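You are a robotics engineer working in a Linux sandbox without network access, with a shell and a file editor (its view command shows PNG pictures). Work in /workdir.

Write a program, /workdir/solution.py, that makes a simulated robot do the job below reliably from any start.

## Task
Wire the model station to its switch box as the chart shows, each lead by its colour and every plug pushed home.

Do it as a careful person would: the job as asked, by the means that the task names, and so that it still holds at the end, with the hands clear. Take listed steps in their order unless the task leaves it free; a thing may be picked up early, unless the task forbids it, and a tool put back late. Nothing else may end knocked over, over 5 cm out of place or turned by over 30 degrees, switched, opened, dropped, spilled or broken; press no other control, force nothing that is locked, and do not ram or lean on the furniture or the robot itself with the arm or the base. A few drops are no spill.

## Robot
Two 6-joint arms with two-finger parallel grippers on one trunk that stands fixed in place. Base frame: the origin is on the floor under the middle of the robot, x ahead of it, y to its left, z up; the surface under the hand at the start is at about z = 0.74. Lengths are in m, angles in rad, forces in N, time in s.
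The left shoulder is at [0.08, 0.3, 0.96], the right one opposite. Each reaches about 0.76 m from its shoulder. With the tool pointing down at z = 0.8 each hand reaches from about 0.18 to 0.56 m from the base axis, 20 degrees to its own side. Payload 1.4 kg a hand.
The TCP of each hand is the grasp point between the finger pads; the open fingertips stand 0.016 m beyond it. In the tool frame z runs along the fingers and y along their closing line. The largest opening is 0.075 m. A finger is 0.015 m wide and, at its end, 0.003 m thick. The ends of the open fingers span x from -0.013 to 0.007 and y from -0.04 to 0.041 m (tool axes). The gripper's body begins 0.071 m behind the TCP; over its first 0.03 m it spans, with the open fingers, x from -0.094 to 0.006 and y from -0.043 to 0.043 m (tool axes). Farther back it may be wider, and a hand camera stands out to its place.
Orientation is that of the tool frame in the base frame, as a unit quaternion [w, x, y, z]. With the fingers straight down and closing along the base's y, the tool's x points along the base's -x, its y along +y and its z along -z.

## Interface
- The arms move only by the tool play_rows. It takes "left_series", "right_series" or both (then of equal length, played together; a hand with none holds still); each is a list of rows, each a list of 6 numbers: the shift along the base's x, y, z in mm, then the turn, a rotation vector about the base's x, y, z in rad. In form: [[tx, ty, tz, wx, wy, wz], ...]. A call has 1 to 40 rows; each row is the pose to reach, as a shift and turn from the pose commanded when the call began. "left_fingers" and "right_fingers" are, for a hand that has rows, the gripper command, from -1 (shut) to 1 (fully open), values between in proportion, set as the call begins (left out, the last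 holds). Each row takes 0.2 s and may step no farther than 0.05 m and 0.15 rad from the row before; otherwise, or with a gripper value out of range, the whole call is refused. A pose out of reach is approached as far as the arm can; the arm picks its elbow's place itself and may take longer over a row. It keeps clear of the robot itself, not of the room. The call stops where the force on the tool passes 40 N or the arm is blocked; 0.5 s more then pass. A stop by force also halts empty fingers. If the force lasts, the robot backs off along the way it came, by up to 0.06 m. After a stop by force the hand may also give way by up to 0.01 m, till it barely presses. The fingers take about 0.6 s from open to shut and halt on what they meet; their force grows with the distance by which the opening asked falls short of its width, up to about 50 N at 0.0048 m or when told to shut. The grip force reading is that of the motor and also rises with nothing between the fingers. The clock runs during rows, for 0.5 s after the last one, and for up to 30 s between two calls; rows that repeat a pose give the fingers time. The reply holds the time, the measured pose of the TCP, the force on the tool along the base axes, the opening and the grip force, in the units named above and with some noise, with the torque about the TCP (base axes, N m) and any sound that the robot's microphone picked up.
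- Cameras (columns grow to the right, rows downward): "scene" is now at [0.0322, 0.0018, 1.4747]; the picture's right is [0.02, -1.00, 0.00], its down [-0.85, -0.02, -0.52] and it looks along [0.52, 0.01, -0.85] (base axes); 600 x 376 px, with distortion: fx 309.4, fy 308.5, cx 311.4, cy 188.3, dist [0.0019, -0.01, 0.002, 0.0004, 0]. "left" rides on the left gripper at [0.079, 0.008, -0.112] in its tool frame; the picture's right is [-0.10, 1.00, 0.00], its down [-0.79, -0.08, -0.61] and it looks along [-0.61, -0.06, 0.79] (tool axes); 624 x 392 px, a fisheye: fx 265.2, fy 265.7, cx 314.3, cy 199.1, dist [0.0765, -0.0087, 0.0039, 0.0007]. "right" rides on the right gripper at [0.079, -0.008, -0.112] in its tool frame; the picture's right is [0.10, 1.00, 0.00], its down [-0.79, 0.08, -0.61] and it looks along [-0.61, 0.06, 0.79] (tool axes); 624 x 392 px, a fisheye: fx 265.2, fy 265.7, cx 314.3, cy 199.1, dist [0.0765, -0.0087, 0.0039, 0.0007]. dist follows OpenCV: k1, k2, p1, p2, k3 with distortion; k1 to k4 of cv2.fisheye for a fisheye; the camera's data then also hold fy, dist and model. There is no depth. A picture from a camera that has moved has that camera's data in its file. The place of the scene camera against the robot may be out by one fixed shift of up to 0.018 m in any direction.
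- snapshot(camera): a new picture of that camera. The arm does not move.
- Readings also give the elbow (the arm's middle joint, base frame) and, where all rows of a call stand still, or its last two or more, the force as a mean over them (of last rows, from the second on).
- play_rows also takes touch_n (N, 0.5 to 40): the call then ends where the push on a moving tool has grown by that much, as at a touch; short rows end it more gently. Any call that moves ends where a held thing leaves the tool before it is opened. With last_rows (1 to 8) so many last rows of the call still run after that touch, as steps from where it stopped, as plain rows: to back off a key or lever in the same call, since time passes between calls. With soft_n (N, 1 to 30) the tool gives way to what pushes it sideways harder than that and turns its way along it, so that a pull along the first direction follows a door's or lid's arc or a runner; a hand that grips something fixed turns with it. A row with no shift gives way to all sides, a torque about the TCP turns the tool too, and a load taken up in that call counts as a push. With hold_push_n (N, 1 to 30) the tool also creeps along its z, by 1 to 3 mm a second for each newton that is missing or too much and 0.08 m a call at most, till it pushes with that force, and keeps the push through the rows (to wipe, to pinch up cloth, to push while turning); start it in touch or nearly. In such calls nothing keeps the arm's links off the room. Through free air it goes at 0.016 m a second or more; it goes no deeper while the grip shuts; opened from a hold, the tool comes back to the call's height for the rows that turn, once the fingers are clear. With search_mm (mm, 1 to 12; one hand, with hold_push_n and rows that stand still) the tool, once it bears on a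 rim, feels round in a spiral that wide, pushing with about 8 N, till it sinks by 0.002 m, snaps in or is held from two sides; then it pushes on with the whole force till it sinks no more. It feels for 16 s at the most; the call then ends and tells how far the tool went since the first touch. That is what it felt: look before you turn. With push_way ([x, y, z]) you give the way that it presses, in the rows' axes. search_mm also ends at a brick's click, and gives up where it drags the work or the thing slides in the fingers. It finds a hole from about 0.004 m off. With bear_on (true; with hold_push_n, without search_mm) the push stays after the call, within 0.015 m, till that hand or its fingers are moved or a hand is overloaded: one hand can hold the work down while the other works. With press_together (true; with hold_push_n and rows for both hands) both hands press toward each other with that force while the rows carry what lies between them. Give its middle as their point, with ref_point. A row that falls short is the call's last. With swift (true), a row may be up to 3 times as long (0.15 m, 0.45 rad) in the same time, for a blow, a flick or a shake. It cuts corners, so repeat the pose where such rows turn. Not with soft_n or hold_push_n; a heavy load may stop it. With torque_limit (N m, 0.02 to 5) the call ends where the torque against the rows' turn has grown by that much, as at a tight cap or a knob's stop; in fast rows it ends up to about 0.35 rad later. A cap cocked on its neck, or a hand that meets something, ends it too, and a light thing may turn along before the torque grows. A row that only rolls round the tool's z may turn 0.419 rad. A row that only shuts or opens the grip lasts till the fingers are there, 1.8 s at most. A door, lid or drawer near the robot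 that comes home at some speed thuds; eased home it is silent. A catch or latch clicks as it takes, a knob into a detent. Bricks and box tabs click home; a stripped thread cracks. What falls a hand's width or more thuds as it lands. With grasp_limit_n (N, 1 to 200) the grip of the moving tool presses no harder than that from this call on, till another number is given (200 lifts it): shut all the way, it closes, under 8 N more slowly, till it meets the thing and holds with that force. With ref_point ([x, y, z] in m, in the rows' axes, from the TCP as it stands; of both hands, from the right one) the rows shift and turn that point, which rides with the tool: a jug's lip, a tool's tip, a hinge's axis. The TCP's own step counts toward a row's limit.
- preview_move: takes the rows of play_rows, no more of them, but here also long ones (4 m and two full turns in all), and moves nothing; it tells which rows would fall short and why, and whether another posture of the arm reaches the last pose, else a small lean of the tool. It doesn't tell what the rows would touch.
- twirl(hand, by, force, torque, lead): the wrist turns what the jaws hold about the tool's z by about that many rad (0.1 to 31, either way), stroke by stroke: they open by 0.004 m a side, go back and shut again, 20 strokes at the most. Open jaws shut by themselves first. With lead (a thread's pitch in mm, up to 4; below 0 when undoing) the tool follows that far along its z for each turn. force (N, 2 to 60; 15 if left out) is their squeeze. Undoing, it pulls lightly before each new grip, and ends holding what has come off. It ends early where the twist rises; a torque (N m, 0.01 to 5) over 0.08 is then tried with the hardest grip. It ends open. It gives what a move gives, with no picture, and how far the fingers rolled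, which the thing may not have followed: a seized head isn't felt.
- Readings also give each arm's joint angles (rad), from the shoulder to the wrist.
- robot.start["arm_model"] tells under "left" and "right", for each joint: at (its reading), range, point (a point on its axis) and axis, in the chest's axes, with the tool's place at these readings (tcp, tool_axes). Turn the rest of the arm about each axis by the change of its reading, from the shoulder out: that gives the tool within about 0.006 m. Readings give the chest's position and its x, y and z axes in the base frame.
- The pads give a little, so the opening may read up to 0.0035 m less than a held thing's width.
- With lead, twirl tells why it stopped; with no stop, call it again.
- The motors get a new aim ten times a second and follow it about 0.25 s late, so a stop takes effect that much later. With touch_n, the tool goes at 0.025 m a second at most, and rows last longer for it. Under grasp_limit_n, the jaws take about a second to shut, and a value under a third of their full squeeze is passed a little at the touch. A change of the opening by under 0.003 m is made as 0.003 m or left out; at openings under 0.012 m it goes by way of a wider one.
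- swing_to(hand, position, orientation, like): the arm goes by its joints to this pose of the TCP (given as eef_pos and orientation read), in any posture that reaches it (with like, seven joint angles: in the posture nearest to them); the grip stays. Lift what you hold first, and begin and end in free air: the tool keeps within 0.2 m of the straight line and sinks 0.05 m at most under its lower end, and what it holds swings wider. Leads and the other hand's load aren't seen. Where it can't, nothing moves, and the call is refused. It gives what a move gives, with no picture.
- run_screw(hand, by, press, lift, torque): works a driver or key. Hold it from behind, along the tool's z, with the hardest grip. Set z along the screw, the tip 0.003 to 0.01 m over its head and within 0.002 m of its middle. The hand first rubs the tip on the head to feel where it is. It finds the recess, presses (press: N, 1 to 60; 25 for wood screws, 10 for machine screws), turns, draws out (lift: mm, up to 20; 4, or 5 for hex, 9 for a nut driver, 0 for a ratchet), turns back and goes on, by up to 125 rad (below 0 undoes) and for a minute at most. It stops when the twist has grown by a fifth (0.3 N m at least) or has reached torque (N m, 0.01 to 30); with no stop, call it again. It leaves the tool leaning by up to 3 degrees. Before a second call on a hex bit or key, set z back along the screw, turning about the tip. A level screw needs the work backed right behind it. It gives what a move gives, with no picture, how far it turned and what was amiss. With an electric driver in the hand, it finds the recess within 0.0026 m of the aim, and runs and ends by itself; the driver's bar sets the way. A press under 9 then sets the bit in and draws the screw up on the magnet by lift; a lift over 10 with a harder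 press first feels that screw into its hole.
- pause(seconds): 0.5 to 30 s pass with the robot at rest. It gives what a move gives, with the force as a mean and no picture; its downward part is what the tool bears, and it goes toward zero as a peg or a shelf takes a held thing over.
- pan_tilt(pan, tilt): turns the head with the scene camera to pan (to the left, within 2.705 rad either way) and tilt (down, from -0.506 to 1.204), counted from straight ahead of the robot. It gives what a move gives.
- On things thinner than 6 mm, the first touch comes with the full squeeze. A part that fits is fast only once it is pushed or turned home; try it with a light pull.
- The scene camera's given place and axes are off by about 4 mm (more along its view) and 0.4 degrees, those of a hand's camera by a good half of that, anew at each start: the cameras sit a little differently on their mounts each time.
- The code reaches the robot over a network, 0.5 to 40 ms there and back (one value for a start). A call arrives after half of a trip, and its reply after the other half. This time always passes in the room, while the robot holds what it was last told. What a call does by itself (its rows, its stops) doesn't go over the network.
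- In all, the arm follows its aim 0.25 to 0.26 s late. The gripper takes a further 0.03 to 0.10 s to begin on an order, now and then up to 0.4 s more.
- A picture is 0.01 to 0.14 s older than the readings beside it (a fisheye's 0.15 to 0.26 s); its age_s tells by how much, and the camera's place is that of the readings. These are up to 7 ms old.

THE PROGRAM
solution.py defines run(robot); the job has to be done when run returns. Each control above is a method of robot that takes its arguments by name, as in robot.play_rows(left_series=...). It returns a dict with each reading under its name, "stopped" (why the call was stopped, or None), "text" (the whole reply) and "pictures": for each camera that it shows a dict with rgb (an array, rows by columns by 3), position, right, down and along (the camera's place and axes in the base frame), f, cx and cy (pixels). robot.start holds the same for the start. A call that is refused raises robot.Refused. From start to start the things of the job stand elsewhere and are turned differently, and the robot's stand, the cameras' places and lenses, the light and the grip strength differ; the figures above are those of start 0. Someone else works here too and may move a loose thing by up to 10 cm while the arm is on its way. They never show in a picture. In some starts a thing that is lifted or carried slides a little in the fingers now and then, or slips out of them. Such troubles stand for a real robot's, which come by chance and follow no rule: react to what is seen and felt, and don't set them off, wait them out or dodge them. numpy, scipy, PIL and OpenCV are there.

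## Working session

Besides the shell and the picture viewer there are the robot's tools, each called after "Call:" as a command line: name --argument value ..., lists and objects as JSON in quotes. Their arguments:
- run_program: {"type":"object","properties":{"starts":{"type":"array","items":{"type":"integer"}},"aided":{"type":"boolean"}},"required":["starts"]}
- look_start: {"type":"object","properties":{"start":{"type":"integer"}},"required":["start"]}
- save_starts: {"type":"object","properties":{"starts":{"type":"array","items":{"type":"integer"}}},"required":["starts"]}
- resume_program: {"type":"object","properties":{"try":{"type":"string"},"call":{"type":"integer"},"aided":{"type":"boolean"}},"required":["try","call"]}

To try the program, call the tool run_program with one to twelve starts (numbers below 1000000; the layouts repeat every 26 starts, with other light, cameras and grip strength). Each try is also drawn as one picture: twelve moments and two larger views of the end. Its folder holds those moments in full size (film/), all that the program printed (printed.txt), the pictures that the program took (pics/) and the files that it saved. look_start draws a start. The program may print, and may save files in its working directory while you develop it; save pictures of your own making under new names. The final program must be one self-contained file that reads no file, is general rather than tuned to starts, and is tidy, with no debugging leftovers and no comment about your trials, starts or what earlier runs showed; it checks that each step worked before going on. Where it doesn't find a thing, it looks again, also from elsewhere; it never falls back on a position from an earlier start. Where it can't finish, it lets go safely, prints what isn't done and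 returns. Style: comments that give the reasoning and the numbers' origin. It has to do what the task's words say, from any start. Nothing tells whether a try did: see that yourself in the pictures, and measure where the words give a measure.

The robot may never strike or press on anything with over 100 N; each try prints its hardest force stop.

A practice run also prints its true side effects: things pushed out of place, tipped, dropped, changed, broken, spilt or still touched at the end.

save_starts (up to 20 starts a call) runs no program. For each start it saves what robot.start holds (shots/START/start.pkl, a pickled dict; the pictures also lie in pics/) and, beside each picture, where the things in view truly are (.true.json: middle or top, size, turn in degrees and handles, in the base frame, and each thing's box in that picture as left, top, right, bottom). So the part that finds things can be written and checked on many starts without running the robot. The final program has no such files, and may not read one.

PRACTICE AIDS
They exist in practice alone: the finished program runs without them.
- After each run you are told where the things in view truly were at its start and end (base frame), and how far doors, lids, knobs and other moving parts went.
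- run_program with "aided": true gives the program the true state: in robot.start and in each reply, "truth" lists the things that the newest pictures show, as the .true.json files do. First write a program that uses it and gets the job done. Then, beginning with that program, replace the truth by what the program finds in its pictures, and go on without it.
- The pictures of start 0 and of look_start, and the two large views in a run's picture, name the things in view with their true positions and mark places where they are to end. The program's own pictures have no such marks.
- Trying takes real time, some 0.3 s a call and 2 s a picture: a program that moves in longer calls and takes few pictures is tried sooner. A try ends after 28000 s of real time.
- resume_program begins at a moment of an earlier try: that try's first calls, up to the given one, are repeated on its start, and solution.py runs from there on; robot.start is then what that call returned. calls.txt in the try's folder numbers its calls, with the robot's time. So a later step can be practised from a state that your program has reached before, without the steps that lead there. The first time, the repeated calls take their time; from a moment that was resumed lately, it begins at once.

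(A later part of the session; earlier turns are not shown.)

```bash
cd /workdir && cat src/d_plug.py
```

```text
# ---------------------------------------------------------------- plugs

PIN, BODY, CONE, RADIUS = 0.014, 0.024, 0.012, 0.006  # a plug's parts, measured in close pictures
LYING = TABLE + RADIUS
# Points of a plug's outline: place along the axis, radius, degrees round the rim (0 is the front's middle).
RIMS = np.array([(s, RADIUS, a) for a in (90, -90) for s in np.linspace(-BODY, 0, 6)]
                + [(0, RADIUS, a) for a in (-65, -45, -28, -10, 10, 28, 45, 65)]
                + [(-BODY, RADIUS, a) for a in (115, -115, 135, -135, 152, -152)]
                + [(-BODY - f * CONE, 0.004 - 0.002 * f, a) for f in (0.35, 0.6, 0.85) for a in (90, -90)])
SIDES = np.repeat(np.eye(4, dtype=bool), [6, 6, 8, 12], 1)  # which of them are the two flanks, the nose and the tail
# Colours are logarithms of the shares of the table's colour, which cancels the camera's cast. Light that comes off
# the beige table, as in shadows, shifts the second of these two coordinates only.
CHROMA = np.array([[0.56, -0.795, 0.235], [0.297, 0.094, -0.391]])
# Each lead's hue in that plane and half the way to its nearest neighbour's (degrees).
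HUES = {"purple": (-12, 22), "red": (26, 20), "orange": (68, 22), "yellow": (112, 22), "green": (176, 32),
        "blue": (254, 38)}


def table_colour(view, rig):
    """The bare table's colour: the commonest one on the top around the box."""
    points = rig.box.world(lattice(np.array([-0.14, -0.45, 0]), np.array([0, 0.006, 0]), np.array([0.006, 0, 0]), 150, 55))
    seen = view.sample(view.rgb, points)[view.sees(points)]
    seen = seen[(seen[:, 0] > 0.6 * np.percentile(seen[:, 0], 80)) & (seen[:, 2] < 0.9 * seen[:, 0])] if len(seen) else seen
    return np.median(seen, 0) if len(seen) > 100 else None


def sort_colours(view, table):
    """Gives a picture a map for each lead: how much each pixel looks like it, from 0 to 1."""
    view.shares = ((cv2.GaussianBlur(view.rgb, (0, 0), 0.6) + 3) / (table + 3)).astype(np.float32)
    logs = np.log(view.shares)
    pink, warm = np.moveaxis(logs @ CHROMA.T.astype(np.float32), -1, 0)
    dark = np.maximum(-logs.max(-1), 0)
    # Without colour is all from white and black, at -0.08, to the bare table, which grows warmer the darker it is.
    shade = 0.11 * dark
    warmer = warm - np.clip(warm, -0.08, shade)
    # Leads have a strength of 0.4 or more, and a third of that where a pixel is half table.
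    vivid = np.clip((np.hypot(pink, warmer) - 0.04) / 0.18, 0, 1)
    hue = np.arctan2((warm + warmer) / 2, pink)
    view.maps = {colour: vivid * np.clip((width - np.degrees(np.abs(wrap(hue - np.float32(rad(own)))))) / 10 + 0.5, 0, 1)
                 for colour, (own, width) in HUES.items()}
    # A black plug is 0.2 colder than a shadow that is as dark. Closing fills in its highlight.
    black = (np.clip((cv2.GaussianBlur(shade - warm, (0, 0), 0.6) - 0.05) / 0.1, 0, 1) * np.clip(dark / 0.25 - 1, 0, 1)
             * np.clip(2 - 4 * cv2.GaussianBlur(vivid, (0, 0), 1), 0, 1))
    view.maps["black"] = cv2.morphologyEx(black, cv2.MORPH_CLOSE, np.ones((5, 5)))
    view.clutter = np.clip(np.maximum(vivid, view.maps["black"]) / 0.25 - 1.6, 0, 1)


class Plug:
    """nose is the middle of the body's front, axis points along the pin."""

    def __init__(self, nose, axis, score=0.0):
        self.nose, self.axis, self.score = np.array(nose, float), unit(axis), score
        self.crowding, self.seen, self.plans = {}, -1, {}

    @property
    def yaw(self):
        return np.arctan2(self.axis[1], self.axis[0])

    @property
    def pitch(self):
        return np.arcsin(self.axis[2])

    def at(self, ahead):
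        return self.nose + np.multiply.outer(ahead, self.axis)

    @property
    def middle(self):
        return self.at(-BODY / 2)

    def reversed(self):
        return Plug(self.at(-BODY), -self.axis)

    def moved(self, p, R):
        return Plug(R @ self.nose + p, R @ self.axis, self.score)

    def seen_from(self, p, R):
        return Plug(R.T @ (self.nose - p), R.T @ self.axis, self.score)


def outline(view, noses, axes):
    """Points on the outlines of plugs as a camera sees them, the outward directions there, and which show."""
    rays = unit(noses - axes * BODY / 2 - view.p)
    cos = (rays * axes).sum(-1)[:, None]
    side = unit(np.cross(axes, rays))
    ahead = unit(axes - cos * rays)
    cos, sin = np.abs(cos), np.sqrt(1 - cos ** 2)
    along, radius, angle = RIMS[:, 0], RIMS[:, 1], rad(RIMS[:, 2])
    across, forward = radius * np.sin(angle), radius * np.cos(angle) * cos
    points = (noses[:, None] + along[:, None] * axes[:, None] + across[:, None] * side[:, None]
              + forward[..., None] * ahead[:, None])
    square = np.abs(np.cos(angle)) < 0.01
    out = unit((np.where(square, 1, cos + 0.15) * np.sin(angle))[..., None] * side[:, None]
               + np.cos(angle)[:, None] * ahead[:, None])
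    # The cone hides the middle of the rear rim, unless the rim hides the cone.
    behind = (-BODY - along) * sin - forward
    shows = np.where(along < -BODY, behind > RADIUS * cos * 0.9,
                     (along > -BODY) | square | (np.abs(across) > 0.0042) | (RADIUS * cos > 0.6 * CONE * sin))
    return points, out, shows


def rest_height(pitch):
    """Of the middle of a plug that its springy cord tips over its rim, or farther onto its pin or tail."""
    cos, sin = np.cos(pitch), np.abs(np.sin(pitch))
    return np.maximum(RADIUS * cos + BODY / 2 * sin, 0.002 * cos + (BODY / 2 + PIN) * sin)


def contrasts(view, colour, noses, axes, blur):
    """For points on each pose's outline: how much more of the colour lies just inside than just outside."""
    share = view.maps[colour]
    points, out, shows = outline(view, noses, axes)
    step = np.minimum(blur * np.linalg.norm(noses - view.p, axis=1) / view.f[0], 0.7 * RADIUS)[:, None, None]
    inner, outer = view.project(points - step * out), view.project(points + step * out)
    contrast = view.pick(share, inner) - view.pick(share, outer)
    # What a finger covers says nothing either way.
    return np.where(view.pick(view.free, inner) & view.pick(view.free, outer), contrast, 0.3), shows


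def filling(view, colour, noses, axes):
    """How much of each pose's body has the colour."""
    side = unit(np.cross(axes, noses - view.p))
    along, across = (x.reshape(-1, 1) for x in np.meshgrid(np.linspace(-0.02, -0.004, 4), [-0.0035, 0, 0.0035]))
    return view.sample(view.maps[colour], noses[:, None] + along * axes[:, None] + across * side[:, None]).mean(1)


def outline_scores(view, colour, noses, axes, blur, shows=None):
    contrast, showing = contrasts(view, colour, noses, axes, blur)
    counts = showing if shows is None else shows
    return 0.75 * (contrast * counts).sum(1) / counts.sum(1) + 0.25 * filling(view, colour, noses, axes)


def plug_score(view, colour, nose, axis):
    """From 0 to 1. A cord fits some sides of the outline, but does not fill it; a large thing has no outline."""
    (contrast,), (shows,) = contrasts(view, colour, nose[None], axis[None], 2)
    sides = [contrast[side & shows].mean() for side in SIDES if (side & shows).any()]
    return float(np.mean(sides) * (0.3 + 0.7 * filling(view, colour, nose[None], axis[None])[0]))


def fit_plug(views, colour, guess, search, trust=None):
    """Fits a plug's pose to pictures by sampling poses and closing in on the best ones.

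    search and trust are spreads about the guess: along, sideways, up (m), yaw, pitch (rad). The first is where to
    look; the second what is known beforehand, which settles what one picture cannot show, such as the distance.
    """
    random = np.random.default_rng(0)
    search = np.array(search, float)
    trust = search * 4 if trust is None else np.array(trust, float)
    frame = rotm(-guess.yaw * UP)

    def poses(x):
        pitch = guess.pitch + x[:, 4]
        axes = heading(guess.yaw + x[:, 3], pitch)
        rise = rest_height(pitch) - rest_height(guess.pitch)
        return guess.middle + x[:, :3] @ frame + rise[:, None] * UP + axes * BODY / 2, axes

    mean, spread, shows = np.zeros(5), np.diag(search ** 2), {}
    for blur, count in ((4, 1500), (3, 600), (2.5, 400), (2, 300)) + ((1.4, 300),) * 5:
        x = np.vstack([mean, mean + random.standard_normal((count, 5)) @ np.linalg.cholesky(spread + 1e-14 * np.eye(5)).T])
        if blur < 2 and not shows:
            shows = {view: outline(view, *poses(x[:1]))[2].repeat(count + 1, 0) for view in views}
        scores = sum(outline_scores(view, colour, *poses(x), blur, shows.get(view)) for view in views)
        best = x[np.argsort(0.01 * ((x / trust) ** 2).sum(1) - scores)[:24]]
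        mean, spread = best.mean(0), 2 * np.cov(best.T) + 0.02 * np.diag(np.diag(spread))
    nose, axis = poses(mean[None])
    return Plug(nose[0], axis[0], np.mean([plug_score(view, colour, nose[0], axis[0]) for view in views]))


def tail_evidence(view, colour, plug):
    """Colour behind a plug, where its cone must be, less colour where its bare pin must be."""
    share, beyond = view.maps[colour], np.linspace(0.004, 0.016, 7)
    return float(view.sample(share, plug.at(-BODY - beyond)).mean() - view.sample(share, plug.at(beyond)).mean())


def fit_either_way(view, colour, guess, search, trust=None, bias=0.0):
    """Fits a plug as guessed and turned end for end, which wins only if it is better by bias."""
    both = [fit_plug([view], colour, way, search, trust) for way in (guess, guess.reversed())]
    merits = [plug.score + 0.3 * tail_evidence(view, colour, plug) for plug in both]
    return both[int(merits[1] > merits[0] + bias)]


def spot_plugs(view, colour, points, useful):
    """The plugs of a colour that lie on the useful part of a level lattice of points."""
    cell, half = points[0, 1, 0] - points[0, 0, 0], 14
    share = view.sample(view.maps[colour], points)
    share[~view.sees(points)] = 0.4 if colour == "black" else 0
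    x, y = np.meshgrid(*[np.arange(-half, half + 1) * cell] * 2)
    yaws = rad(np.arange(0, 180, 15))
    fits = []
    for yaw in yaws:
        along, across = np.abs(x * np.cos(yaw) + y * np.sin(yaw)), np.abs(y * np.cos(yaw) - x * np.sin(yaw))
        body = (along < BODY / 2) & (across < RADIUS - 0.001)
        flanks = (along < BODY / 2 + 0.004) & (across > RADIUS + 0.002) & (across < RADIUS + 0.007)
        ends = (along > BODY / 2 + 0.006) & (along < BODY / 2 + 0.012) & (across < RADIUS + 0.002)
        kernel = body / body.sum() - 0.7 * flanks / flanks.sum() - 0.3 * ends / ends.sum()
        fits.append(cv2.filter2D(share, -1, kernel.astype(np.float32)))
    best = np.max(fits, 0) * useful
    peaks = np.argwhere((best > 0.33) & (best == cv2.dilate(best.astype(np.float64), np.ones((7, 7)))))
    plugs = []
    for j, i in sorted(peaks, key=lambda peak: -best[tuple(peak)])[:5]:
        axis = heading(yaws[np.argmax([fit[j, i] for fit in fits])])
        plug = fit_either_way(view, colour, Plug(points[j, i] + axis * BODY / 2, axis), (0.003, 0.002, 1e-4, 0.15, 1e-3))
        if colour == "black":  # much else is black, but is larger or has no cord
            ring = plug.middle + 0.026 * heading(rad(np.arange(0, 360, 10)))
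            plug.score -= (2 * max(view.sample(view.maps[colour] * view.free, ring).mean() - 0.06, 0)
                           + 0.5 * max(1 - view.sample((1 - view.clutter) * view.free, ring).mean() - 0.3, 0)
                           + max(0.3 - tail_evidence(view, colour, plug), 0))
        plugs.append(plug)
    return [plug for plug in plugs if plug.score > 0.4]


def find_nose(view, plug, reach):
    """Moves a held plug across its axis until its front rim fits the picture of that hand's camera.

    The fingers hide or shade the rest of it. Every lead is dark in at least one colour channel, the background is not.
    """
    cell = 0.00025
    top = unit(view.p - plug.nose - plug.axis * ((view.p - plug.nose) @ plug.axis))
    side = np.cross(top, plug.axis)
    half, n = int(RADIUS / cell) + 10, int(reach / cell)
    corner = plug.nose - (half + n) * cell * (side + top)
    points = lattice(corner, cell * side, cell * top, 2 * (half + n) + 1, 2 * (half + n) + 1)
    pale = np.log(view.sample(view.shares.min(-1), points) + 0.3)
    x, y = np.meshgrid(*[np.arange(-half, half + 1) * cell] * 2)
    beyond = (np.hypot(x, y) - RADIUS) / 0.0009
    # The finger on the camera's side hides the rim from about 50 degrees on.
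    kernel = beyond * np.exp(-beyond ** 2) * (np.abs(np.arctan2(x, y)) < rad(52))
    kernel = np.where(kernel > 0, kernel / kernel[kernel > 0].sum(), -kernel / kernel[kernel < 0].sum())
    fit = cv2.matchTemplate(pale, kernel.astype(np.float32), cv2.TM_CCORR)
    _, score, _, (a, b) = cv2.minMaxLoc(fit[:, n - 5:n + 6])  # the fingers keep it centred to about a millimetre
    return Plug(plug.nose + cell * ((a - 5) * side + (b - n) * top), plug.axis, score)
```

```bash
cd /workdir && sed -n 1,400p src/e_job.py
```

```text
# ---------------------------------------------------------------- the job

# The chart: each lead's socket on the box and on the station, counted from the left and from 0.
WIRING = {"red": (0, 1), "yellow": (1, 0), "green": (2, 4), "blue": (3, 2), "orange": (4, 6), "black": (5, 3),
          "purple": (6, 5)}
# The chart sets no order. A wired cord loops from the box's front to the station, so outer sockets go first, and the
# two cords that have to cross the middle go last.
ORDER = [("purple", 0), ("purple", 1), ("black", 0), ("orange", 0), ("orange", 1), ("red", 0), ("red", 1),
         ("yellow", 0), ("yellow", 1), ("blue", 0), ("blue", 1), ("green", 0), ("green", 1), ("black", 1)]
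# Tilts of the hand in degrees and their cost. 35 suits the fingers' sloping front and keeps the camera off the table;
# steeper ones serve where the camera would meet the robot's body.
TILTS = {35: 0, 31: 0.3, 40: 0.4, 25: 0.5, 15: 0.7, 7: 0.9, 0: 1.1}
PAD = np.array([0.001, 0.0, 0.011])  # the middle of the pads at a lying plug's height, in the tool frame
CORD = 0.27  # m from a plug's tail to its twin's
# Where a plug can be held: place ahead of its nose, and radius there. Pin and cord serve to draw it out of a heap.
PARTS = {"body": (-BODY / 2, RADIUS), "pin": (0.009, 0.002), "cord": (-BODY - CONE - 0.005, 0.002)}
WIDE, NARROW = 0.008, 0.0045  # room to each side between the open fingers; a plug is placed to about 2 mm
STANDOFF = 0.014  # from the pin's tip to the face while the hand comes down, inside any cord that hangs there
RELAY = 6  # what it costs to lay a plug down and take it again; a fair grip costs under 1


class Grip:
    """How a hand takes a plug: its tilt, its lean, its heading against the plug's, and by which part.

    A direct grip is one with which the plug can go straight into its socket.
    """

    def __init__(self, arm, tilt, lean=0.0, skew=0.0, part="body", margin=WIDE, direct=False):
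        self.arm, self.tilt, self.lean, self.skew, self.part, self.margin = arm, tilt, lean, skew, part, margin
        self.direct, self.reversed = direct, abs(skew) > np.pi / 2
        # Steep fingers jut out ahead, so they must sit farther back to stay off the box's upper edge.
        self.along = min(PARTS[part][0], 0.023 * tilt - 0.0225) if direct else PARTS[part][0]
        # A skewed plug needs more room between the fingers.
        self.opening = 2 * (PARTS[part][1] + margin) + 0.02 * abs(np.sin(skew))

    def pose(self, plug):
        """With the pads around the part of a lying plug and the lowest fingertip on the table."""
        R = tool_axes(plug.yaw + self.skew, self.tilt, self.lean)
        p = plug.at(self.along) - R @ PAD
        p[2] += TABLE - np.vstack(self.arm.fingers((p, R), self.opening))[:, 2].min()
        return p, R

    def held(self):
        """The plug in the tool frame, if it is taken by its body as meant."""
        axis = np.array([-np.cos(self.tilt), 0, np.sin(self.tilt)])
        return Plug(PAD - axis * self.along, axis)


def crowding(view, plug, part, margin):
    """The cost of what lies where the fingers would land and sweep: about 12 for a cord right across."""
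    along, radius = PARTS[part]
    across = np.linspace(radius + 0.003, radius + margin + 0.004, 6)
    points = (plug.at(along + np.linspace(-0.014 if part == "body" else -0.009, 0.007, 9))[:, None]
              + np.r_[across, -across][:, None] * unit(np.cross(UP, plug.axis)))
    # Seen at a slant, the plug itself covers some of these places.
    beside = np.abs((points - plug.nose) @ unit(np.cross(plug.axis, plug.middle - view.p))) > radius + 0.0025
    share = np.where(view.sees(points) & beside, view.sample(view.clutter, points), 0.03).mean()
    return float(np.clip(60 * (share - 0.015), 0, 12))


class Socket:
    """A held plug before its socket; places are those of the pin's tip: depth behind the face, aside, higher."""

    def __init__(self, arm, held, target):
        self.arm, self.held, self.target = arm, held, target
        self.axes = np.array([target.axis, unit(np.cross(UP, target.axis)), UP])
        self.usable = any(self.fits(lean) for lean in rad([0, 10, -10, 20, -20]))

    def fits(self, lean):
        """Lines the plug up with the socket at this lean of the hand; True if the arm can lead it in and push."""
        arm, held, target = self.arm, self.held, self.target
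        tilt = np.arctan2(held.axis[2], -held.axis[0])
        R = tool_axes(target.yaw, tilt, lean)
        self.R = rotm(np.cross(R @ held.axis, target.axis)) @ R
        q = arm.angles(*self.pose(PIN))
        # With the elbow bent by less than 0.75 rad, the arm is too near its full reach to be led finely.
        # Steep fingers would meet the station's tall front.
        if q is None or q[2] < 0.75 or tilt < rad(27) and target.nose[2] > TABLE + 0.04:
            return False
        self.strength = arm.strength(q, target.axis, target.nose)
        return self.strength > 17 and arm.room(*self.pose(-STANDOFF), 0.011) > 0.07

    def pose(self, depth, aside=0.0, higher=0.0):
        return self.target.nose + np.array([depth, aside, higher]) @ self.axes - self.R @ self.held.at(PIN), self.R

    def tip(self):
        return self.axes @ (self.held.moved(*self.arm.pose()).at(PIN) - self.target.nose)

    def press(self, force, *place):
        if not self.arm.press(*self.pose(*place), force * self.target.axis, self.held.at(PIN)):
            raise Setback("the arm was stopped")
        if np.abs(self.tip() - place).max() > 0.012:
            raise Setback("the plug does not meet the face where it should")

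    def ease(self):
        """Takes the push down to 2 N, so that the hand does not spring forward when the fingers open."""
        self.arm.press(*self.pose(*self.tip()), 2 * self.target.axis, self.held.at(PIN), step=0.015)

    def back_off(self):
        self.arm.go([self.pose(-STANDOFF, *self.tip()[1:])], step=0.008)


class Job:
    def __init__(self, robot):
        self.robot = robot
        self.arms = [Arm(robot, "left"), Arm(robot, "right")]
        self.rig = Rig(self.arms)
        self.units = (self.rig.box, self.rig.station)
        self.seated = set()  # of places: (colour, 0 for the box or 1 for the station)
        self.unsure = set()  # those among them where no snap was heard
        self.setbacks = dict.fromkeys(ORDER, 0)
        self.cleared = dict.fromkeys(WIRING, 0)  # how often a lead was moved out of another's way
        self.loose = {colour: [] for colour in WIRING}  # where free plugs were last seen
        self.lost_at = {}  # where to begin looking for a plug that is not in that list
        self.failures = []  # of (place, part) where a grip came to nothing
        self.handled = 0  # counts the times that leads were moved, after which what was seen is stale
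        self.tints, self.serves, self.parked = {}, {}, set()
        self.ground = lattice(np.array([0.1, -0.75, TABLE]), np.array([0.003, 0, 0]), np.array([0, 0.003, 0]), 250, 500)
        self.litter = np.full(self.ground.shape[:2], 0.5, np.float32)  # 0 is bare table, 1 anything else

    def home(self, colour, end):
        """The plug as it sits when it is pushed home."""
        return Plug(self.units[end].socket(WIRING[colour][end]), heading(self.units[end].pose[2]))

    def open_ends(self, colour):
        return [end for end in (0, 1) if (colour, end) not in self.seated]

    def anchor(self, colour):
        """Where the cord is held by a plug that is already home, or None."""
        return next((self.home(colour, end).at(-BODY - CONE) for end in (0, 1) if (colour, end) in self.seated), None)

    # ------------------------------------------------------------ moving

    def clearance(self, arm, p, R, gap=0.028):
        """How near the hand comes to anything but the table under its fingertips."""
        points, radii = arm.hull((p, R), gap)
        gaps = [self.rig.distance(points) - radii, (points[:, 2] - TABLE - radii)[-len(HAND):]]
        for place in self.seated:
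            line = self.home(*place).at(-np.linspace(0, BODY + CONE, 5))
            gaps.append(np.linalg.norm(points[:, None] - line, axis=-1).min(1) - radii - RADIUS)
        return min(gap.min() for gap in gaps)

    def park(self, arm):
        """Out to its own side, where it hides nothing and leaves the other arm room."""
        if arm not in self.parked:
            self.travel(arm, np.array([0.27, 0.45 * arm.sign, 1.0]), tool_axes(0, 0))
            self.parked.add(arm)

    def route(self, arm, p, R, over, via):
        """Up, across at the lowest height that clears the rig, and down."""
        arm.rest = (np.zeros(3), np.eye(3))
        p0, R0 = arm.pose()
        goal = arm.angles(p, R)
        if goal is None:
            raise Setback("out of reach")
        stops = via + [p]
        for height in TABLE + np.arange(over, 0.28, 0.03):
            poses = [(np.r_[at[:2], max(at[2], height)], arm.pose(arm.q + (goal - arm.q) * k / (len(stops) - 1))[1])
                     for k, at in enumerate(stops)]
            poses = [(p0 + 0.02 * UP, R0)] * bool(p0[2] < height - 0.03) + poses
            commands = arm.path([pose for pose in poses if arm.room(*pose) > 0] + [(p, R)])
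            # Only the way across is checked: both ends were chosen with the clearance that they can have.
            if all(self.clearance(arm, *arm.pose(q)) > 0.015 and arm.spare(q) > 0.008 for q in commands
                   if min(np.linalg.norm((arm.pose(q)[0] - end)[:2]) for end in (p0, p)) > 0.015):
                break
        return commands

    def travel(self, arm, p, R, **options):
        other = self.arms[arm is self.arms[0]]
        if arm in self.parked and other not in self.parked:
            self.park(other)
        self.parked.discard(arm)
        arm.move(self.route(arm, p, R, 0.09, [arm.pose()[0]]), hold=2, **options)

    def carry(self, grip, colour, p, R, over):
        """Travels with a plug, a few centimetres at a time, so that a slip or a snag is noticed at once."""
        arm, anchor = grip.arm, self.anchor(colour)
        via = [arm.pose()[0]]
        if anchor is not None and np.linalg.norm(anchor - via[0]) > CORD - 0.06:
            via[0] = via[0] + 0.03 * unit(anchor - via[0])  # a stretched cord leaves no length for rising
        start, end = self.rig.box.local(via[0]), self.rig.box.local(p)
        if start[0] > -0.04 and abs(start[1]) > 0.17 and abs(end[1]) < abs(start[1]) - 0.05 and end[0] < 0:
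            via.append(self.rig.box.world([-0.09, start[1], 0.05]))  # keeps what trails off the box's corner
        trail = [arm.command] * 2
        for command in self.route(arm, p, R, over, via):
            arm.move([command], hold=0, step=0.03)
            self.lost_at[colour] = arm.pose()[0]
            self.check_grip(grip)
            # Free, the hand rests up to 12 mm off its command; 22 mm is a pull of about 8 N.
            if arm.lag() > 0.022:
                arm.move(trail[:-3:-1], step=0.02)
                raise Setback("the cord is caught")
            trail.append(command)

    # ------------------------------------------------------------ seeing

    def look(self, arm, learn=True):
        view = arm.snapshot()
        view.tracked = self.rig.track(arm, view, learn=learn)
        tint = table_colour(view, self.rig)
        self.tints[arm] = self.tints[arm] if tint is None else tint
        sort_colours(view, self.tints[arm])
        SEEN(self, arm, view)
        return view

    def calibrate(self):
        """Finds the rig with the head, then shows it to each hand's camera from several sides."""
        for arm in self.arms:
            arm.go([(np.array([0.27, 0.45 * arm.sign, 1.0]), tool_axes(0, 0))], opening=0.028)
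            self.parked.add(arm)
        for pan, tilt in ((0, 1.0), (0, 0.85), (0.25, 1.0), (-0.25, 1.0)):
            self.robot.pan_tilt(pan=pan, tilt=tilt)
            pose, score = self.rig.locate(View(self.robot.snapshot(camera="scene")["pictures"]["scene"]))
            NOTE("rig", pose, score)
            if score > 0.6:
                break
        else:
            raise Setback("the station is not in sight")
        self.rig.set(pose)
        # Places against the box and the hand's heading and tilt; the first ones show both rows of sockets whole.
        stands = [(-0.02, 0.02, 0.15, 0, 33), (-0.04, 0.10, 0.12, -15, 33), (-0.05, 0.0, 0.09, 0, 35),
                  (0.02, 0.08, 0.10, 10, 33), (0.02, 0.17, 0.13, -45, 25), (-0.06, 0.2, 0.11, -50, 15)]
        for arm in self.arms:
            good = 0
            for x, y, z, yaw, tilt in stands * 2:
                p, R = self.rig.box.world([x, y * arm.sign, z]), tool_axes(rad(yaw * arm.sign), rad(tilt))
                if good < len(stands) and arm.room(p, R) > 0.05:
                    self.travel(arm, p, R)
                    view = arm.snapshot()
                    if (self.rig.track if good else self.rig.lock)(arm, view):
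                        good += 1
                        self.rig.gather(view)
                        tint = table_colour(view, self.rig)
                        self.tints[arm] = self.tints.get(arm) if tint is None else tint
                    NOTE("cal", arm.side, good, getattr(view, "fit", None))
            if good < 3:
                raise Setback(f"the {arm.side} camera does not find the sockets")
        self.rig.learn()

    def in_sight(self, view, points, steepness, distance):
        rays = view.p - points
        length = np.linalg.norm(rays, axis=-1)
        return ((rays[..., 2] > np.sin(rad(steepness)) * length) & (length < distance) & view.sees(points)
                & ~self.rig.hides(view, points))

    def spot(self, view, colours, around, size):
        """Brings the list of free plugs up to date from a picture of the table around a point."""
        cell = 0.002
        points = lattice(np.r_[around[:2] - size / 2, LYING], np.array([cell, 0, 0]), np.array([0, cell, 0]),
                         *[int(size / cell)] * 2)
        # Flatter than 25 degrees or farther than 0.4 m, a plug is too few pixels to judge.
        useful = self.in_sight(view, points, 25, 0.4)

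        def judged(plug):
            """Seen well enough to trust what lies beside it, or that it is gone."""
            off = np.abs(plug.middle - around)[:2].max()
            ends = plug.at(np.array([0.004, -BODY - 0.004]))
            return off < 0.03 or off < size / 2 - 0.02 and self.in_sight(view, ends, 48, 0.35).all()

        for colour in colours:
            anchor, plugs = self.anchor(colour), []
            for plug in spot_plugs(view, colour, points, useful):
                # A plug in a socket looks like one that lies behind it on the table.
                plugged = any(plug.axis @ home.axis > 0.97
                              and np.linalg.norm(np.cross(plug.middle - view.p, unit(home.middle - view.p))) < 0.014
                              for home in (self.home(colour, 0), self.home(colour, 1)))
                on_rig = self.rig.hides(view, plug.at(np.linspace(-BODY, 0, 3))).any()
                if not plugged and not on_rig and (anchor is None or np.linalg.norm(plug.middle - anchor) < CORD + 0.06):
                    plug.crowding = {(part, margin): crowding(view, plug, part, margin)
                                     for part in PARTS for margin in (WIDE, NARROW)}
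                    plug.seen = self.handled if judged(plug) else -1
                    plugs.append(plug)
            NOTE("spot", colour, [(plug.middle, round(np.degrees(plug.yaw)), round(plug.score, 2), plug.seen, round(plug.crowding["body", WIDE], 1)) for plug in plugs])
            old = [plug for plug in self.loose[colour] if not judged(plug)]
            self.loose[colour] = []
            for plug in sorted(plugs + old, key=lambda plug: (plug.seen < self.handled, plug in old, -plug.score)):
                if all(np.linalg.norm(plug.middle - other.middle) > 0.011 + 0.008 * (plug.seen != other.seen)
                       for other in self.loose[colour]):
                    self.loose[colour].append(plug)
            del self.loose[colour][3:]

    def litter_at(self, points):
        return float(View.pick(self.litter, (points - self.ground[0, 0])[..., :2] / 0.003).mean())

    def overlook(self, spot, turn=0):
        """A picture from above a point with the nearer hand, whose heading can be turned to see round a cord."""
        arms = sorted(self.arms, key=lambda arm: -arm.sign * spot[1] - 0.1 * (arm not in self.parked))
        for tilt in rad([0, 12, 25, 38]):
            for arm in arms:
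                for yaw in rad((np.array([-20, 10, -50]) - turn) * arm.sign):
                    R = tool_axes(yaw, tilt)
                    # The part of the picture that the fingers leave free lies about 15 degrees ahead of the tool.
                    p = spot - 0.24 * heading(yaw, tilt + rad(15 - 90)) - R @ [0.079, 0, -0.112]
                    if arm.room(p, R, 0.075) > 0.08 and self.clearance(arm, p, R, 0.075) > 0.02:
                        self.travel(arm, p, R, opening=0.075)
                        return self.look(arm)
        return None

    def survey(self, spot, turn=0):
        """Notes the free plugs and the bare table around a point."""
        view = self.overlook(np.r_[spot[:2], LYING], turn)
        if view:
            seen = self.in_sight(view, self.ground, 35, 0.4)
            self.litter[seen] = view.sample(cv2.dilate(view.clutter, np.ones((3, 3))), self.ground[seen])
            self.spot(view, [colour for colour in WIRING if self.open_ends(colour)], spot, 0.5)

    def search(self, colour=None, turn=0):
        """Goes over the table: all of it, or from where a lead was lost until it is found."""
        spots = [self.rig.box.world([x, y, 0]) for x, y in
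                 [(-0.12, -0.2), (-0.1, -0.33), (0.03, -0.3), (0.17, -0.32), (0.07, -0.1), (-0.11, 0.0), (0.07, 0.1),
                  (0.17, 0.32), (0.03, 0.3), (-0.1, 0.33), (-0.12, 0.2)]]
        if colour:
            near, anchor = self.lost_at.get(colour, self.home(colour, 0).nose), self.anchor(colour)
            spots = [near] + sorted((spot for spot in spots if anchor is None or np.linalg.norm(spot - anchor) < CORD + 0.12),
                                    key=lambda spot: np.linalg.norm(spot - near))
        for spot in spots:
            self.survey(spot, turn)
            if colour and any(plug.score > 0.6 for plug in self.loose[colour]):
                break

    def standing_out(self, view, colour, end):
        """How far a plug stands out of its socket in a picture; None if it does not show there."""
        home = self.home(colour, end)
        if not view or not view.sees(home.at(-np.linspace(0, BODY + CONE, 5))).all():
            return None
        plug = fit_plug([view], colour, Plug(home.at(-0.003), home.axis), (0.004, 0.0008, 1e-4, 0.03, 1e-3))
        NOTE("inspect", colour, end, (home.nose - plug.nose) * 1000, plug.score, view.tracked)
        return float((home.nose - plug.nose) @ home.axis) if plug.score > 0.4 else None

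    def shows_empty(self, view, place):
        """Whether a socket's bare ring and hole show in a picture."""
        face = (self.rig.box_front, self.rig.front)[place[1]]
        return bool(view) and any(np.linalg.norm(owner.world(mark) - self.home(*place).nose) < 0.002
                                  for owner, mark, _ in face.matches(view, 0.003))

    # ------------------------------------------------------------ planning

    def choose_grip(self, plug, place, limit=40):
        """The cost of the cheapest grip that an arm can take, for a place or for none, and the grip."""
        options = []
        for arm in self.arms:
            for tilt, tilt_cost in TILTS.items():
                if place and (arm, tilt, place) not in self.serves:
                    held = Grip(arm, rad(tilt), direct=True).held()
                    self.serves[arm, tilt, place] = Socket(arm, held, self.home(*place)).usable
                for part, margin in plug.crowding or [("body", WIDE)]:
                    cost = (tilt_cost + plug.crowding.get((part, margin), 0) + 0.7 * (margin == NARROW)
                            + (part != "body") * (0.5 + tilt / 20) - 0.3 * (arm.sign * plug.nose[1] > 0)
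                            + sum(1 + 2 * (part == failed) for place, failed in self.failures
                                  if np.linalg.norm(place - plug.middle) < 0.015))
                    for back in (0, 180):
                        direct = self.serves.get((arm, tilt, place), False) and part == "body" and not back
                        if direct or tilt in (35, 15, 0):
                            options += [(cost + RELAY * (not direct) + (lean / 12) ** 2 + (skew / 22) ** 2 * WIDE / margin,
                                         arm, (tilt, lean, skew + back), part, margin, direct)
                                        for lean in (0, 10, -10, 20, -20, 30, -30) for skew in range(-60, 61, 10)]
        reaches = {}
        for cost, arm, angles, part, margin, direct in sorted(options, key=lambda option: option[0]):
            if cost > limit:
                break
            key = (arm, angles, part)
            if reaches.get(key, True):
                grip = Grip(arm, *wrap(rad(angles)), part, margin, direct)
                p, R = grip.pose(plug)
                reaches[key] = arm.room(p, R) > 0.07 and arm.room(p + 0.03 * UP, R) > 0.04
                if reaches[key] and self.clearance(arm, p, R, grip.opening) > 0.003:
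                    return cost, grip
        return 99, None

    def before_socket(self, colour, plug):
        """Whether a plug lies where its twin and the cord would cover it once that is in the box."""
        x, y, _ = self.rig.box.local(plug.middle) - self.rig.box.local(self.home(colour, 0).nose)
        return -0.16 < x < 0 and abs(y) < 0.07

    def under_loop(self, colour, plug):
        """Whether a plug lies where this lead will hang: a loop of 0.27 m bulges 0.11 m to one side."""
        x, y, _ = self.rig.box.local(plug.middle)
        middle = np.mean([self.rig.box.local(self.home(colour, end).nose)[1] for end in (0, 1)])
        return -0.085 < x < 0.08 and abs(y - middle) < 0.11

    def plan(self, colour, plug, direct=True):
        """The cost of taking this plug for the lead's next socket, or just to move it, and the grip."""
        ends = self.open_ends(colour)
        twins = [other for other in self.loose[colour] if other is not plug][:len(ends) - 1]
        direct = direct and not any(self.before_socket(colour, twin) for twin in twins)
        key = (ends[0], direct, len(self.failures))
        if key not in plug.plans:
            plug.plans[key] = self.choose_grip(plug, (colour, ends[0]) if direct else None)
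        cost, grip = plug.plans[key]
        # A lead lies in a U. With the twin on the inner side, turning the plug to the box would put a kink into it.
        outward = np.sign(self.rig.box.local(plug.middle)[1])
        cost += 3 * any(np.cross(plug.axis, twin.middle - plug.middle)[2] * outward < 0 for twin in twins)
        return cost + 12 * max(0.7 - plug.score, 0), grip

    # ------------------------------------------------------------ handling

    def pick(self, colour, plug, grip):
        """Takes a plug off the table and returns its pose in the tool frame."""
```

```bash
cd /workdir && sed -n 400,800p src/e_job.py
```

```text
        """Takes a plug off the table and returns its pose in the tool frame."""
        arm, planned = grip.arm, plug
        p, R = grip.pose(plug)
        height = next(h for h in (0.09, 0.07, 0.05, 0.03) if h < 0.04 or arm.room(p + h * UP, R) > 0.02)
        self.travel(arm, p + height * UP, R, opening=max(grip.opening, 0.028))
        first = self.look(arm)
        # Someone may have moved it by 0.1 m meanwhile.
        self.spot(first, [colour], plug.middle, 0.28)
        self.lost_at[colour] = plug.middle
        plug = min(self.loose[colour], key=lambda new: np.linalg.norm(new.middle - planned.middle), default=None)
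        if plug is None or np.linalg.norm(plug.middle - planned.middle) > 0.02 or plug.axis @ planned.axis < 0.95:
            raise Setback("the plug is not where it was")
        self.loose[colour].remove(plug)
        p, R = grip.pose(plug)
        arm.go([(p + 0.024 * UP, R)], hold=2, step=0.025, opening=grip.opening)
        plug = fit_plug([first, self.look(arm)], colour, plug, (0.002, 0.002, 0.0005, 0.05, 1e-3),
                        (0.02, 0.02, 0.001, 0.3, 1e-3))
        NOTE("plug", plug.middle, plug.axis, plug.score, self.truth(colour))
        if plug.score < 0.05:
            raise Setback("the plug is not where it was")
        p, R = grip.pose(plug)
        for height in (0.02, 0.017, 0.014, 0.009, 0.004, 0):
            arm.step(p + height * UP, R)
        arm.press(p, R, -3 * UP, PAD)
        NOTE("down", (arm.pose()[0] - p) * 1000, arm.force)
        self.handled += 1
        if arm.pose()[0][2] > p[2] + 0.006:
            raise Setback("a finger has landed on something")
        arm.grip(0)
        p, R = arm.pose()
        # The pads turn the plug square to themselves.
        axis = unit(np.cross(R[:, 1], UP))
        axis *= np.sign(axis @ plug.axis)
        held = Plug(np.r_[(plug.at(grip.along) - axis * grip.along)[:2], LYING], axis).seen_from(p, R)
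        held.nose[1] = 0
        self.check_grip(grip)
        # Drawn backward first, the pin does not lift a cord that lies over it.
        lift = [(p + 0.004 * UP - 0.012 * axis, R), (p + 0.025 * UP - 0.022 * axis, R)]
        if grip.part == "pin" or any(arm.room(*pose) < 0.05 or self.clearance(arm, *pose, arm.gap) < 0.006 for pose in lift):
            lift = [(p + 0.025 * UP, R)]
        arm.go(lift, step=0.012)
        self.check_grip(grip)
        NOTE("held", held.nose, held.axis, arm.gap)
        return held

    @staticmethod
    def check_grip(grip):
        # The 12 mm body reads 10.8 mm in the soft pads; its tail or a cord reads far less, a cord beside it more.
        least, most = (0.0097, 0.0122) if grip.part == "body" else (0.001, 0.0122)
        if not least < grip.arm.gap < most:
            raise Setback(f"the fingers do not hold the plug by its {grip.part} ({grip.arm.gap} m)")

    def let_go(self, arm):
        """Opens the fingers a little and lifts them off, straight up where the arm can."""
        if arm.shut:
            arm.grip(max(0.022, arm.gap + 0.008))
        p, R = arm.pose()
        ways = [p + rise * UP - (0.04 - rise) * R[:, 2] for rise in (0.04, 0.02, 0)]
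        arm.go([(max(ways, key=lambda way: min(arm.room(way, R), 0.02)), R)], step=0.02)

    def lay_down(self, grip, colour, place):
        """Lays the held plug on bare table, out of the way of the place at hand and where a good grip can be taken."""
        arm, anchor, ends = grip.arm, self.anchor(colour), self.open_ends(colour)
        target, here = self.home(colour, ends[0]), arm.pose()[0]
        upright = Grip(arm, grip.tilt, 0, np.pi * grip.reversed, grip.part, direct=grip.direct)
        sooner = {other for other, _ in ORDER[:ORDER.index((colour, ends[0]))] if self.open_ends(other)} | {place[0]}
        sooner.discard(colour)
        now = np.arctan2(-arm.pose()[1][0, 1], arm.pose()[1][1, 1]) - upright.skew  # the plug's present heading
        options = []
        # The top reaches 0.13 m or more before the box.
        for x in np.arange(-0.1, 0.17, 0.02):
            for y in np.arange(-0.42, 0.43, 0.03):
                for yaw in rad(np.arange(-120, 121, 30)):
                    plug = Plug(self.rig.box.world([x, y, RADIUS]) + heading(yaw) * BODY / 2, heading(yaw))
                    line = plug.at(np.arange(-0.048, 0.025, 0.006))
                    if self.rig.distance(line).min() > 0.02 and (
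                            anchor is None or np.linalg.norm(plug.at(-BODY - CONE) - anchor) < CORD - 0.05):
                        litter = self.litter_at(line[:, None] + np.arange(-0.024, 0.025, 0.004)[:, None] * heading(yaw + np.pi / 2))
                        cost = 30 * litter + 3 * np.linalg.norm(plug.nose - here) + 3 * self.before_socket(colour, plug)
                        if sooner:
                            cost += 10 * any(self.under_loop(other, plug) for other in sooner) + abs(wrap(yaw - now))
                        else:
                            cost += 3 * np.linalg.norm(plug.nose - target.nose) + 0.4 * abs(yaw)
                        options.append((cost + sum(np.linalg.norm(at - plug.middle) < 0.04 for at, _ in self.failures), plug))
        possible = []
        for cost, plug in sorted(options, key=lambda option: option[0]):
            if possible and (cost > min(option[0] for option in possible) or len(possible) > 60):
                break
            p, R = upright.pose(plug)
            if min(arm.room(p, R), arm.room(p + 0.06 * UP, R)) > 0.07 and self.clearance(arm, p, R) > 0.01:
                possible.append((cost + min(self.choose_grip(plug, (colour, ends[0]), 2.5)[0] + 0.3, 7), plug, p, R))
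        if not possible:
            raise Setback("no place to lay the plug down")
        cost, plug, p, R = min(possible, key=lambda option: option[0])
        NOTE("lay", plug.middle, np.degrees(plug.yaw), cost)
        self.carry(grip, colour, p + 0.022 * UP, R, 0.06)
        self.look(arm)
        for height in (0.014, 0.008, 0.004, 0.0015):
            arm.step(p + height * UP, R)
        self.let_go(arm)
        self.lost_at[colour] = plug.middle

    def withdraw(self, arm):
        """After a setback: lowers what the hand holds as far as there is room, lets go and gets clear."""
        p, R = arm.pose()
        if arm.shut and arm.gap > 0.001:
            for drop in np.arange(p[2] - TABLE - 0.022, 0, -0.01):
                if all(arm.room(p - h * UP, R) > 0 and self.clearance(arm, p - h * UP, R) > 0.006 for h in (drop, drop / 2)):
                    arm.play(arm.path([(p - drop * UP, R)]), step=0.015)
                    break
        if arm.shut or p[2] < TABLE + 0.08:
            self.let_go(arm)

    def feel_plug(self, socket, aside):
        """Learns where the held plug's pin truly is, by a touch on the face beside the socket and a picture."""
        arm, target = socket.arm, socket.target
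        for depth in (-0.012, -0.008, -0.003, 0.002):
            arm.step(*socket.pose(depth, aside))
        socket.press(5, 0.002, aside, 0)
        NOTE("touch", socket.tip() * 1000, arm.force)
        rest = arm.rest
        view = self.look(arm, learn=False)
        seen = find_nose(view, socket.held.moved(*arm.pose()), 0.006)
        # The picture gives the nose's direction; the touch puts it one pin's length before the face.
        ray = seen.nose - view.p
        seen.nose = view.p + ray * ((target.at(-PIN) - view.p) @ target.axis) / (ray @ target.axis)
        NOTE("nose", socket.held.nose, seen.seen_from(*arm.pose()).nose, seen.score, view.tracked, self.truth(self.colour))
        socket.held, arm.rest = seen.seen_from(*arm.pose()), rest
        HELD(self, arm, view, self.colour, socket.held, "touch")
        face = socket.tip()[0]
        arm.go([socket.pose(-0.01, aside)], step=0.008)
        return face

    def find_hole(self, grip, socket, face):
        """Pokes where the hole most likely is, ruling out each place where the pin meets the face."""
        arm = socket.arm
        places = np.stack(np.meshgrid(*[np.arange(-0.006, 0.0061, 0.0005)] * 2), -1)
        # The pin is placed to about 1.3 mm, now and then worse, and less well in height.
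        spread = ((places / [0.0011, 0.0015]) ** 2).sum(-1)
        belief = np.exp(-spread / 2) + 0.05 * np.exp(-spread / 12)
        for poke in range(10):
            aim = places.reshape(-1, 2)[cv2.GaussianBlur(belief, (0, 0), 2).argmax()]
            for depth in (-0.008, -0.0065, -0.005):
                arm.step(*socket.pose(depth, *aim))
            self.check_grip(grip)
            if not poke:
                HELD(self, arm, self.look(arm), self.colour, socket.held, "aim")
            for depth in (-0.004, -0.0028, -0.0016, -0.0004):
                arm.step(*socket.pose(depth, *aim))
            lead, landed = arm.lead, socket.tip()
            arm.step(*socket.pose(0.0015, *aim))
            arm.lead = lead
            socket.press(5, 0.002, *aim)
            first = socket.tip()
            if socket.tip()[0] > face + 0.001:
                socket.press(8, socket.tip()[0] + 0.002, *socket.tip()[1:])
            NOTE("poke", aim * 1000, landed * 1000, first * 1000, socket.tip() * 1000, face * 1000, arm.force)
            if socket.tip()[0] > face + 0.004:
                return
            # The hole's funnel would have caught the pin within 1.4 mm.
            belief *= 1 - 0.9 * np.exp(-(np.linalg.norm(places - landed[1:], axis=-1) / 0.0014) ** 4)
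            arm.go([socket.pose(-0.012, *aim)], step=0.008)
        raise Setback("the pin does not find the hole")

    def push(self, socket):
        """Pushes ever harder until the plug snaps; then once more, since it can snap a little short of home."""
        arm, centre = socket.arm, socket.tip()[1:]
        for force in [*range(11, socket.strength - 1, 3), socket.strength]:
            socket.press(force, min(socket.tip()[0] + 0.002, PIN + 0.001), *centre)
            NOTE("push", force, socket.strength, socket.tip() * 1000, arm.force, arm.sounds, self.truth(self.colour))
            if "snap" in arm.sounds:
                socket.press(min(force + 4, socket.strength), PIN + 0.001, *centre)
                break
        socket.ease()
        NOTE("eased", socket.tip() * 1000, arm.gap, arm.sounds)

    def fresh_grip(self, arm, target):
        """The Socket for an arm that grips a plug which already stands in it; None if it cannot."""
        sockets = (Socket(arm, Grip(arm, rad(tilt), direct=True).held(), target) for tilt in TILTS)
        return next((socket for socket in sockets if socket.usable), None)

    def regrip(self, socket, depth):
        """Grips a plug afresh that stands in its socket, which lets it line itself up with the hole."""
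        arm, target = socket.arm, socket.target
        arm.grip(0.02)
        arm.settle(*socket.pose(depth))
        arm.grip(0)
        self.check_grip(Grip(arm, 0))
        socket.held = Plug(target.at(depth - PIN), target.axis).seen_from(*arm.pose())

    def push_home(self, place, socket):
        """From here on the plug stays in its socket, whatever happens. One that is held askew jams, hence two tries."""
        arm = socket.arm
        self.seated.add(place)
        self.unsure.add(place)
        try:
            self.push(socket)
            again = "snap" not in arm.sounds and self.fresh_grip(arm, socket.target)
            if again:
                self.regrip(again, min(socket.tip()[0], PIN - 0.002))
                self.push(again)
        except Setback as setback:
            self.report(place, setback)
            arm.play([arm.q])
        if "snap" in arm.sounds:
            self.unsure.discard(place)
        self.let_go(arm)

    def insert(self, grip, place, held):
        arm, (colour, end) = grip.arm, place
        socket = Socket(arm, held, self.home(*place))
        if not socket.usable:
            raise Setback("the socket is out of this grip's reach")
        # 15 mm aside, the plug's rim shows against the plain face and not against the gold ring.
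        aside = 0.015 * (arm.sign if (3 - WIRING[colour][end]) * arm.sign < 3 else -arm.sign)
        self.carry(grip, colour, *socket.pose(-STANDOFF, aside), 0.085 + 0.02 * end)
        self.look(arm)
        socket.target = self.home(*place)
        arm.sounds = ""
        try:
            self.find_hole(grip, socket, self.feel_plug(socket, aside))
        except Setback:
            socket.back_off()
            raise
        self.push_home(place, socket)

    def reseat(self, place, out):
        """Pushes a plug home that stands out of its socket, with the arm that can push harder there."""
        sockets = [self.fresh_grip(arm, self.home(*place)) for arm in self.arms]
        socket = max(filter(None, sockets), key=lambda socket: socket.strength, default=None)
        if socket is None:
            raise Setback("the socket is out of reach")
        arm, self.colour = socket.arm, place[0]
        p, R = socket.pose(PIN - out)
        self.travel(arm, p + 0.03 * UP, R, opening=0.022)
        self.look(arm)
        for height in (0.022, 0.016, 0.01, 0.004):
            arm.step(p + height * UP, R)
        arm.sounds = ""
        try:
            self.regrip(socket, PIN - out)
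        except Setback:
            self.let_go(arm)
            raise
        self.push_home(place, socket)

    def handle(self, place, colour, plug, grip):
        """A plug goes into its socket, or to a better place."""
        arm = grip.arm
        self.colour = colour  # DEV
        NOTE("grip", place, colour, arm.side, grip.part, grip.margin, np.degrees([grip.tilt, grip.lean, grip.skew]), grip.direct, plug.middle, [round(c) for c in plug.crowding.values()])
        try:
            held = self.pick(colour, plug, grip)
            twins, self.loose[colour] = self.loose[colour], []
            if grip.direct:
                try:
                    self.insert(grip, place, held)
                    # The twin has been dragged along as far as the cord made it.
                    anchor = self.anchor(colour)
                    away = (twins[0] if twins else plug).middle - anchor
                    self.lost_at[colour] = anchor + away * min(1, (CORD - 0.02) / np.linalg.norm(away))
                    return
                except Setback as setback:
                    if arm.gap < 0.0097:
                        grip.part = "cord"  # it has slid in the fingers, but may still be carried to a good place
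                    self.check_grip(grip)
                    self.report(place, setback)
                    self.failures.append((plug.middle, grip.part))
            self.lay_down(grip, colour, place)
        except Setback:
            self.failures.append((plug.middle, grip.part))
            raise

    # ------------------------------------------------------------ the whole job

    def report(self, place, setback):
        self.setbacks[place] += 1
        print(f"!{len(self.robot.calls)} {place[0]}{place[1]}: {setback}")

    def recover(self, place):
        """Looks for a plug that is neither home nor in the list."""
        colour, turn = place[0], 40 * (self.setbacks[place] % 2)
        self.search(colour, turn)
        if not self.loose[colour]:
            out = self.standing_out(self.overlook(self.home(*place).middle, turn), *place)
            if out is None:
                raise Setback("no free plug in sight")
            self.reseat(place, max(out, 0))

    def advance(self, place):
        """One step toward filling a socket: look, move another lead's plug out of the way, or take a plug."""
        colour = place[0]
        if not self.loose[colour]:
            return self.recover(place)
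        obstacles = [(other, plug) for other in WIRING if other != colour and self.cleared[other] < 3
                     for plug in self.loose[other] if plug.score > 0.6 and self.under_loop(colour, plug)]
        options = [(*self.plan(other, plug, False), other, plug) for other, plug in obstacles]
        # One that is hard to take is better left where it is.
        options = [option for option in options if option[0] < RELAY + 6] or [
            (*self.plan(colour, plug), colour, plug) for plug in self.loose[colour]]
        NOTE("options", [(o[2], round(o[0], 1)) for o in options])
        _, grip, other, plug = min(options, key=lambda option: option[0])
        if grip is None:
            self.loose[colour] = []
            raise Setback("the plug cannot be reached")
        if plug.seen < self.handled:
            plug.seen = self.handled
            return self.survey(plug.middle)
        self.cleared[other] += other != colour
        self.handle(place, other, plug, grip)
        if other != colour:
            self.survey(plug.middle)
        elif place in self.unsure:
            self.check(place)

    def check(self, place):
        """Looks at a plug that is taken to be home, from several sides if need be, and sees to it if it is not."""
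        outs, empty = [], False
        for turn in (0, 45, -25):
            view = self.overlook(self.home(*place).middle, turn)
            out = self.standing_out(view, *place)
            if out is not None and out < 0.003 and place not in self.unsure:
                return
            outs += [] if out is None else [out]
            empty = empty or self.shows_empty(view, place)
        if empty and not outs:
            self.seated.remove(place)
            self.unsure.discard(place)
            self.lost_at[place[0]] = self.home(*place).middle
            raise Setback("the plug has come out")
        if outs or place in self.unsure:
            self.unsure.add(place)
            self.reseat(place, max(np.median(outs), 0) if outs else 0.003)
            # A plug that had snapped before, or snapped unheard, is home if it shows so after the hardest push.
            out = self.standing_out(self.overlook(self.home(*place).middle), *place) if place in self.unsure else None
            if out is not None and out < 0.001:
                self.unsure.discard(place)

    def attempt(self, step, place):
        """Runs a step; whatever goes wrong in it, the hands end empty and clear."""
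        try:
            step(place)
        except (Setback, self.robot.Refused) as setback:
            self.report(place, setback)
            for arm in self.arms:
                for _ in range(2):
                    try:
                        self.withdraw(arm)
                        break
                    except (Setback, self.robot.Refused):
                        pass

    def wire(self):
        for _ in range(200):
            todo = [(colour, end) for colour, end in ORDER
                    if self.open_ends(colour)[:1] == [end] and self.setbacks[colour, end] < 9]
            if not todo:
                break
            # A plug that gives trouble waits for the others, which may be what is in its way.
            self.attempt(self.advance, min(todo, key=lambda place: self.setbacks[place] // 4))

    def inspect(self):
        """Looks at every plug once more, since handling the others may have drawn it out."""
        doubts = sorted(self.seated, key=lambda place: self.home(*place).nose[1])
        while doubts:
            place = doubts.pop(0)
            if place not in self.unsure:
                view = self.overlook(self.home(*place).middle)
                outs = {other: self.standing_out(view, *other) for other in [place] + doubts
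                        if np.linalg.norm(self.home(*other).middle - self.home(*place).middle) < 0.12}
                fine = [other for other, out in outs.items() if out is not None and out < 0.003 and other not in self.unsure]
                doubts = [other for other in doubts if other not in fine]
                if place in fine:
                    continue
            self.attempt(self.check, place)

    def run(self):
        self.calibrate()
        self.search()
        for _ in range(3):
            self.wire()
            self.inspect()
            if len(self.seated - self.unsure) == len(ORDER):
                break
        for arm in self.arms:
            self.park(arm)
        print("!seated", len(self.seated), "unsure", self.unsure, "missing", set(ORDER) - self.seated, self.handled, sum(self.setbacks.values()), len(self.robot.calls))


def run(robot):
    Job(robot).run()
```

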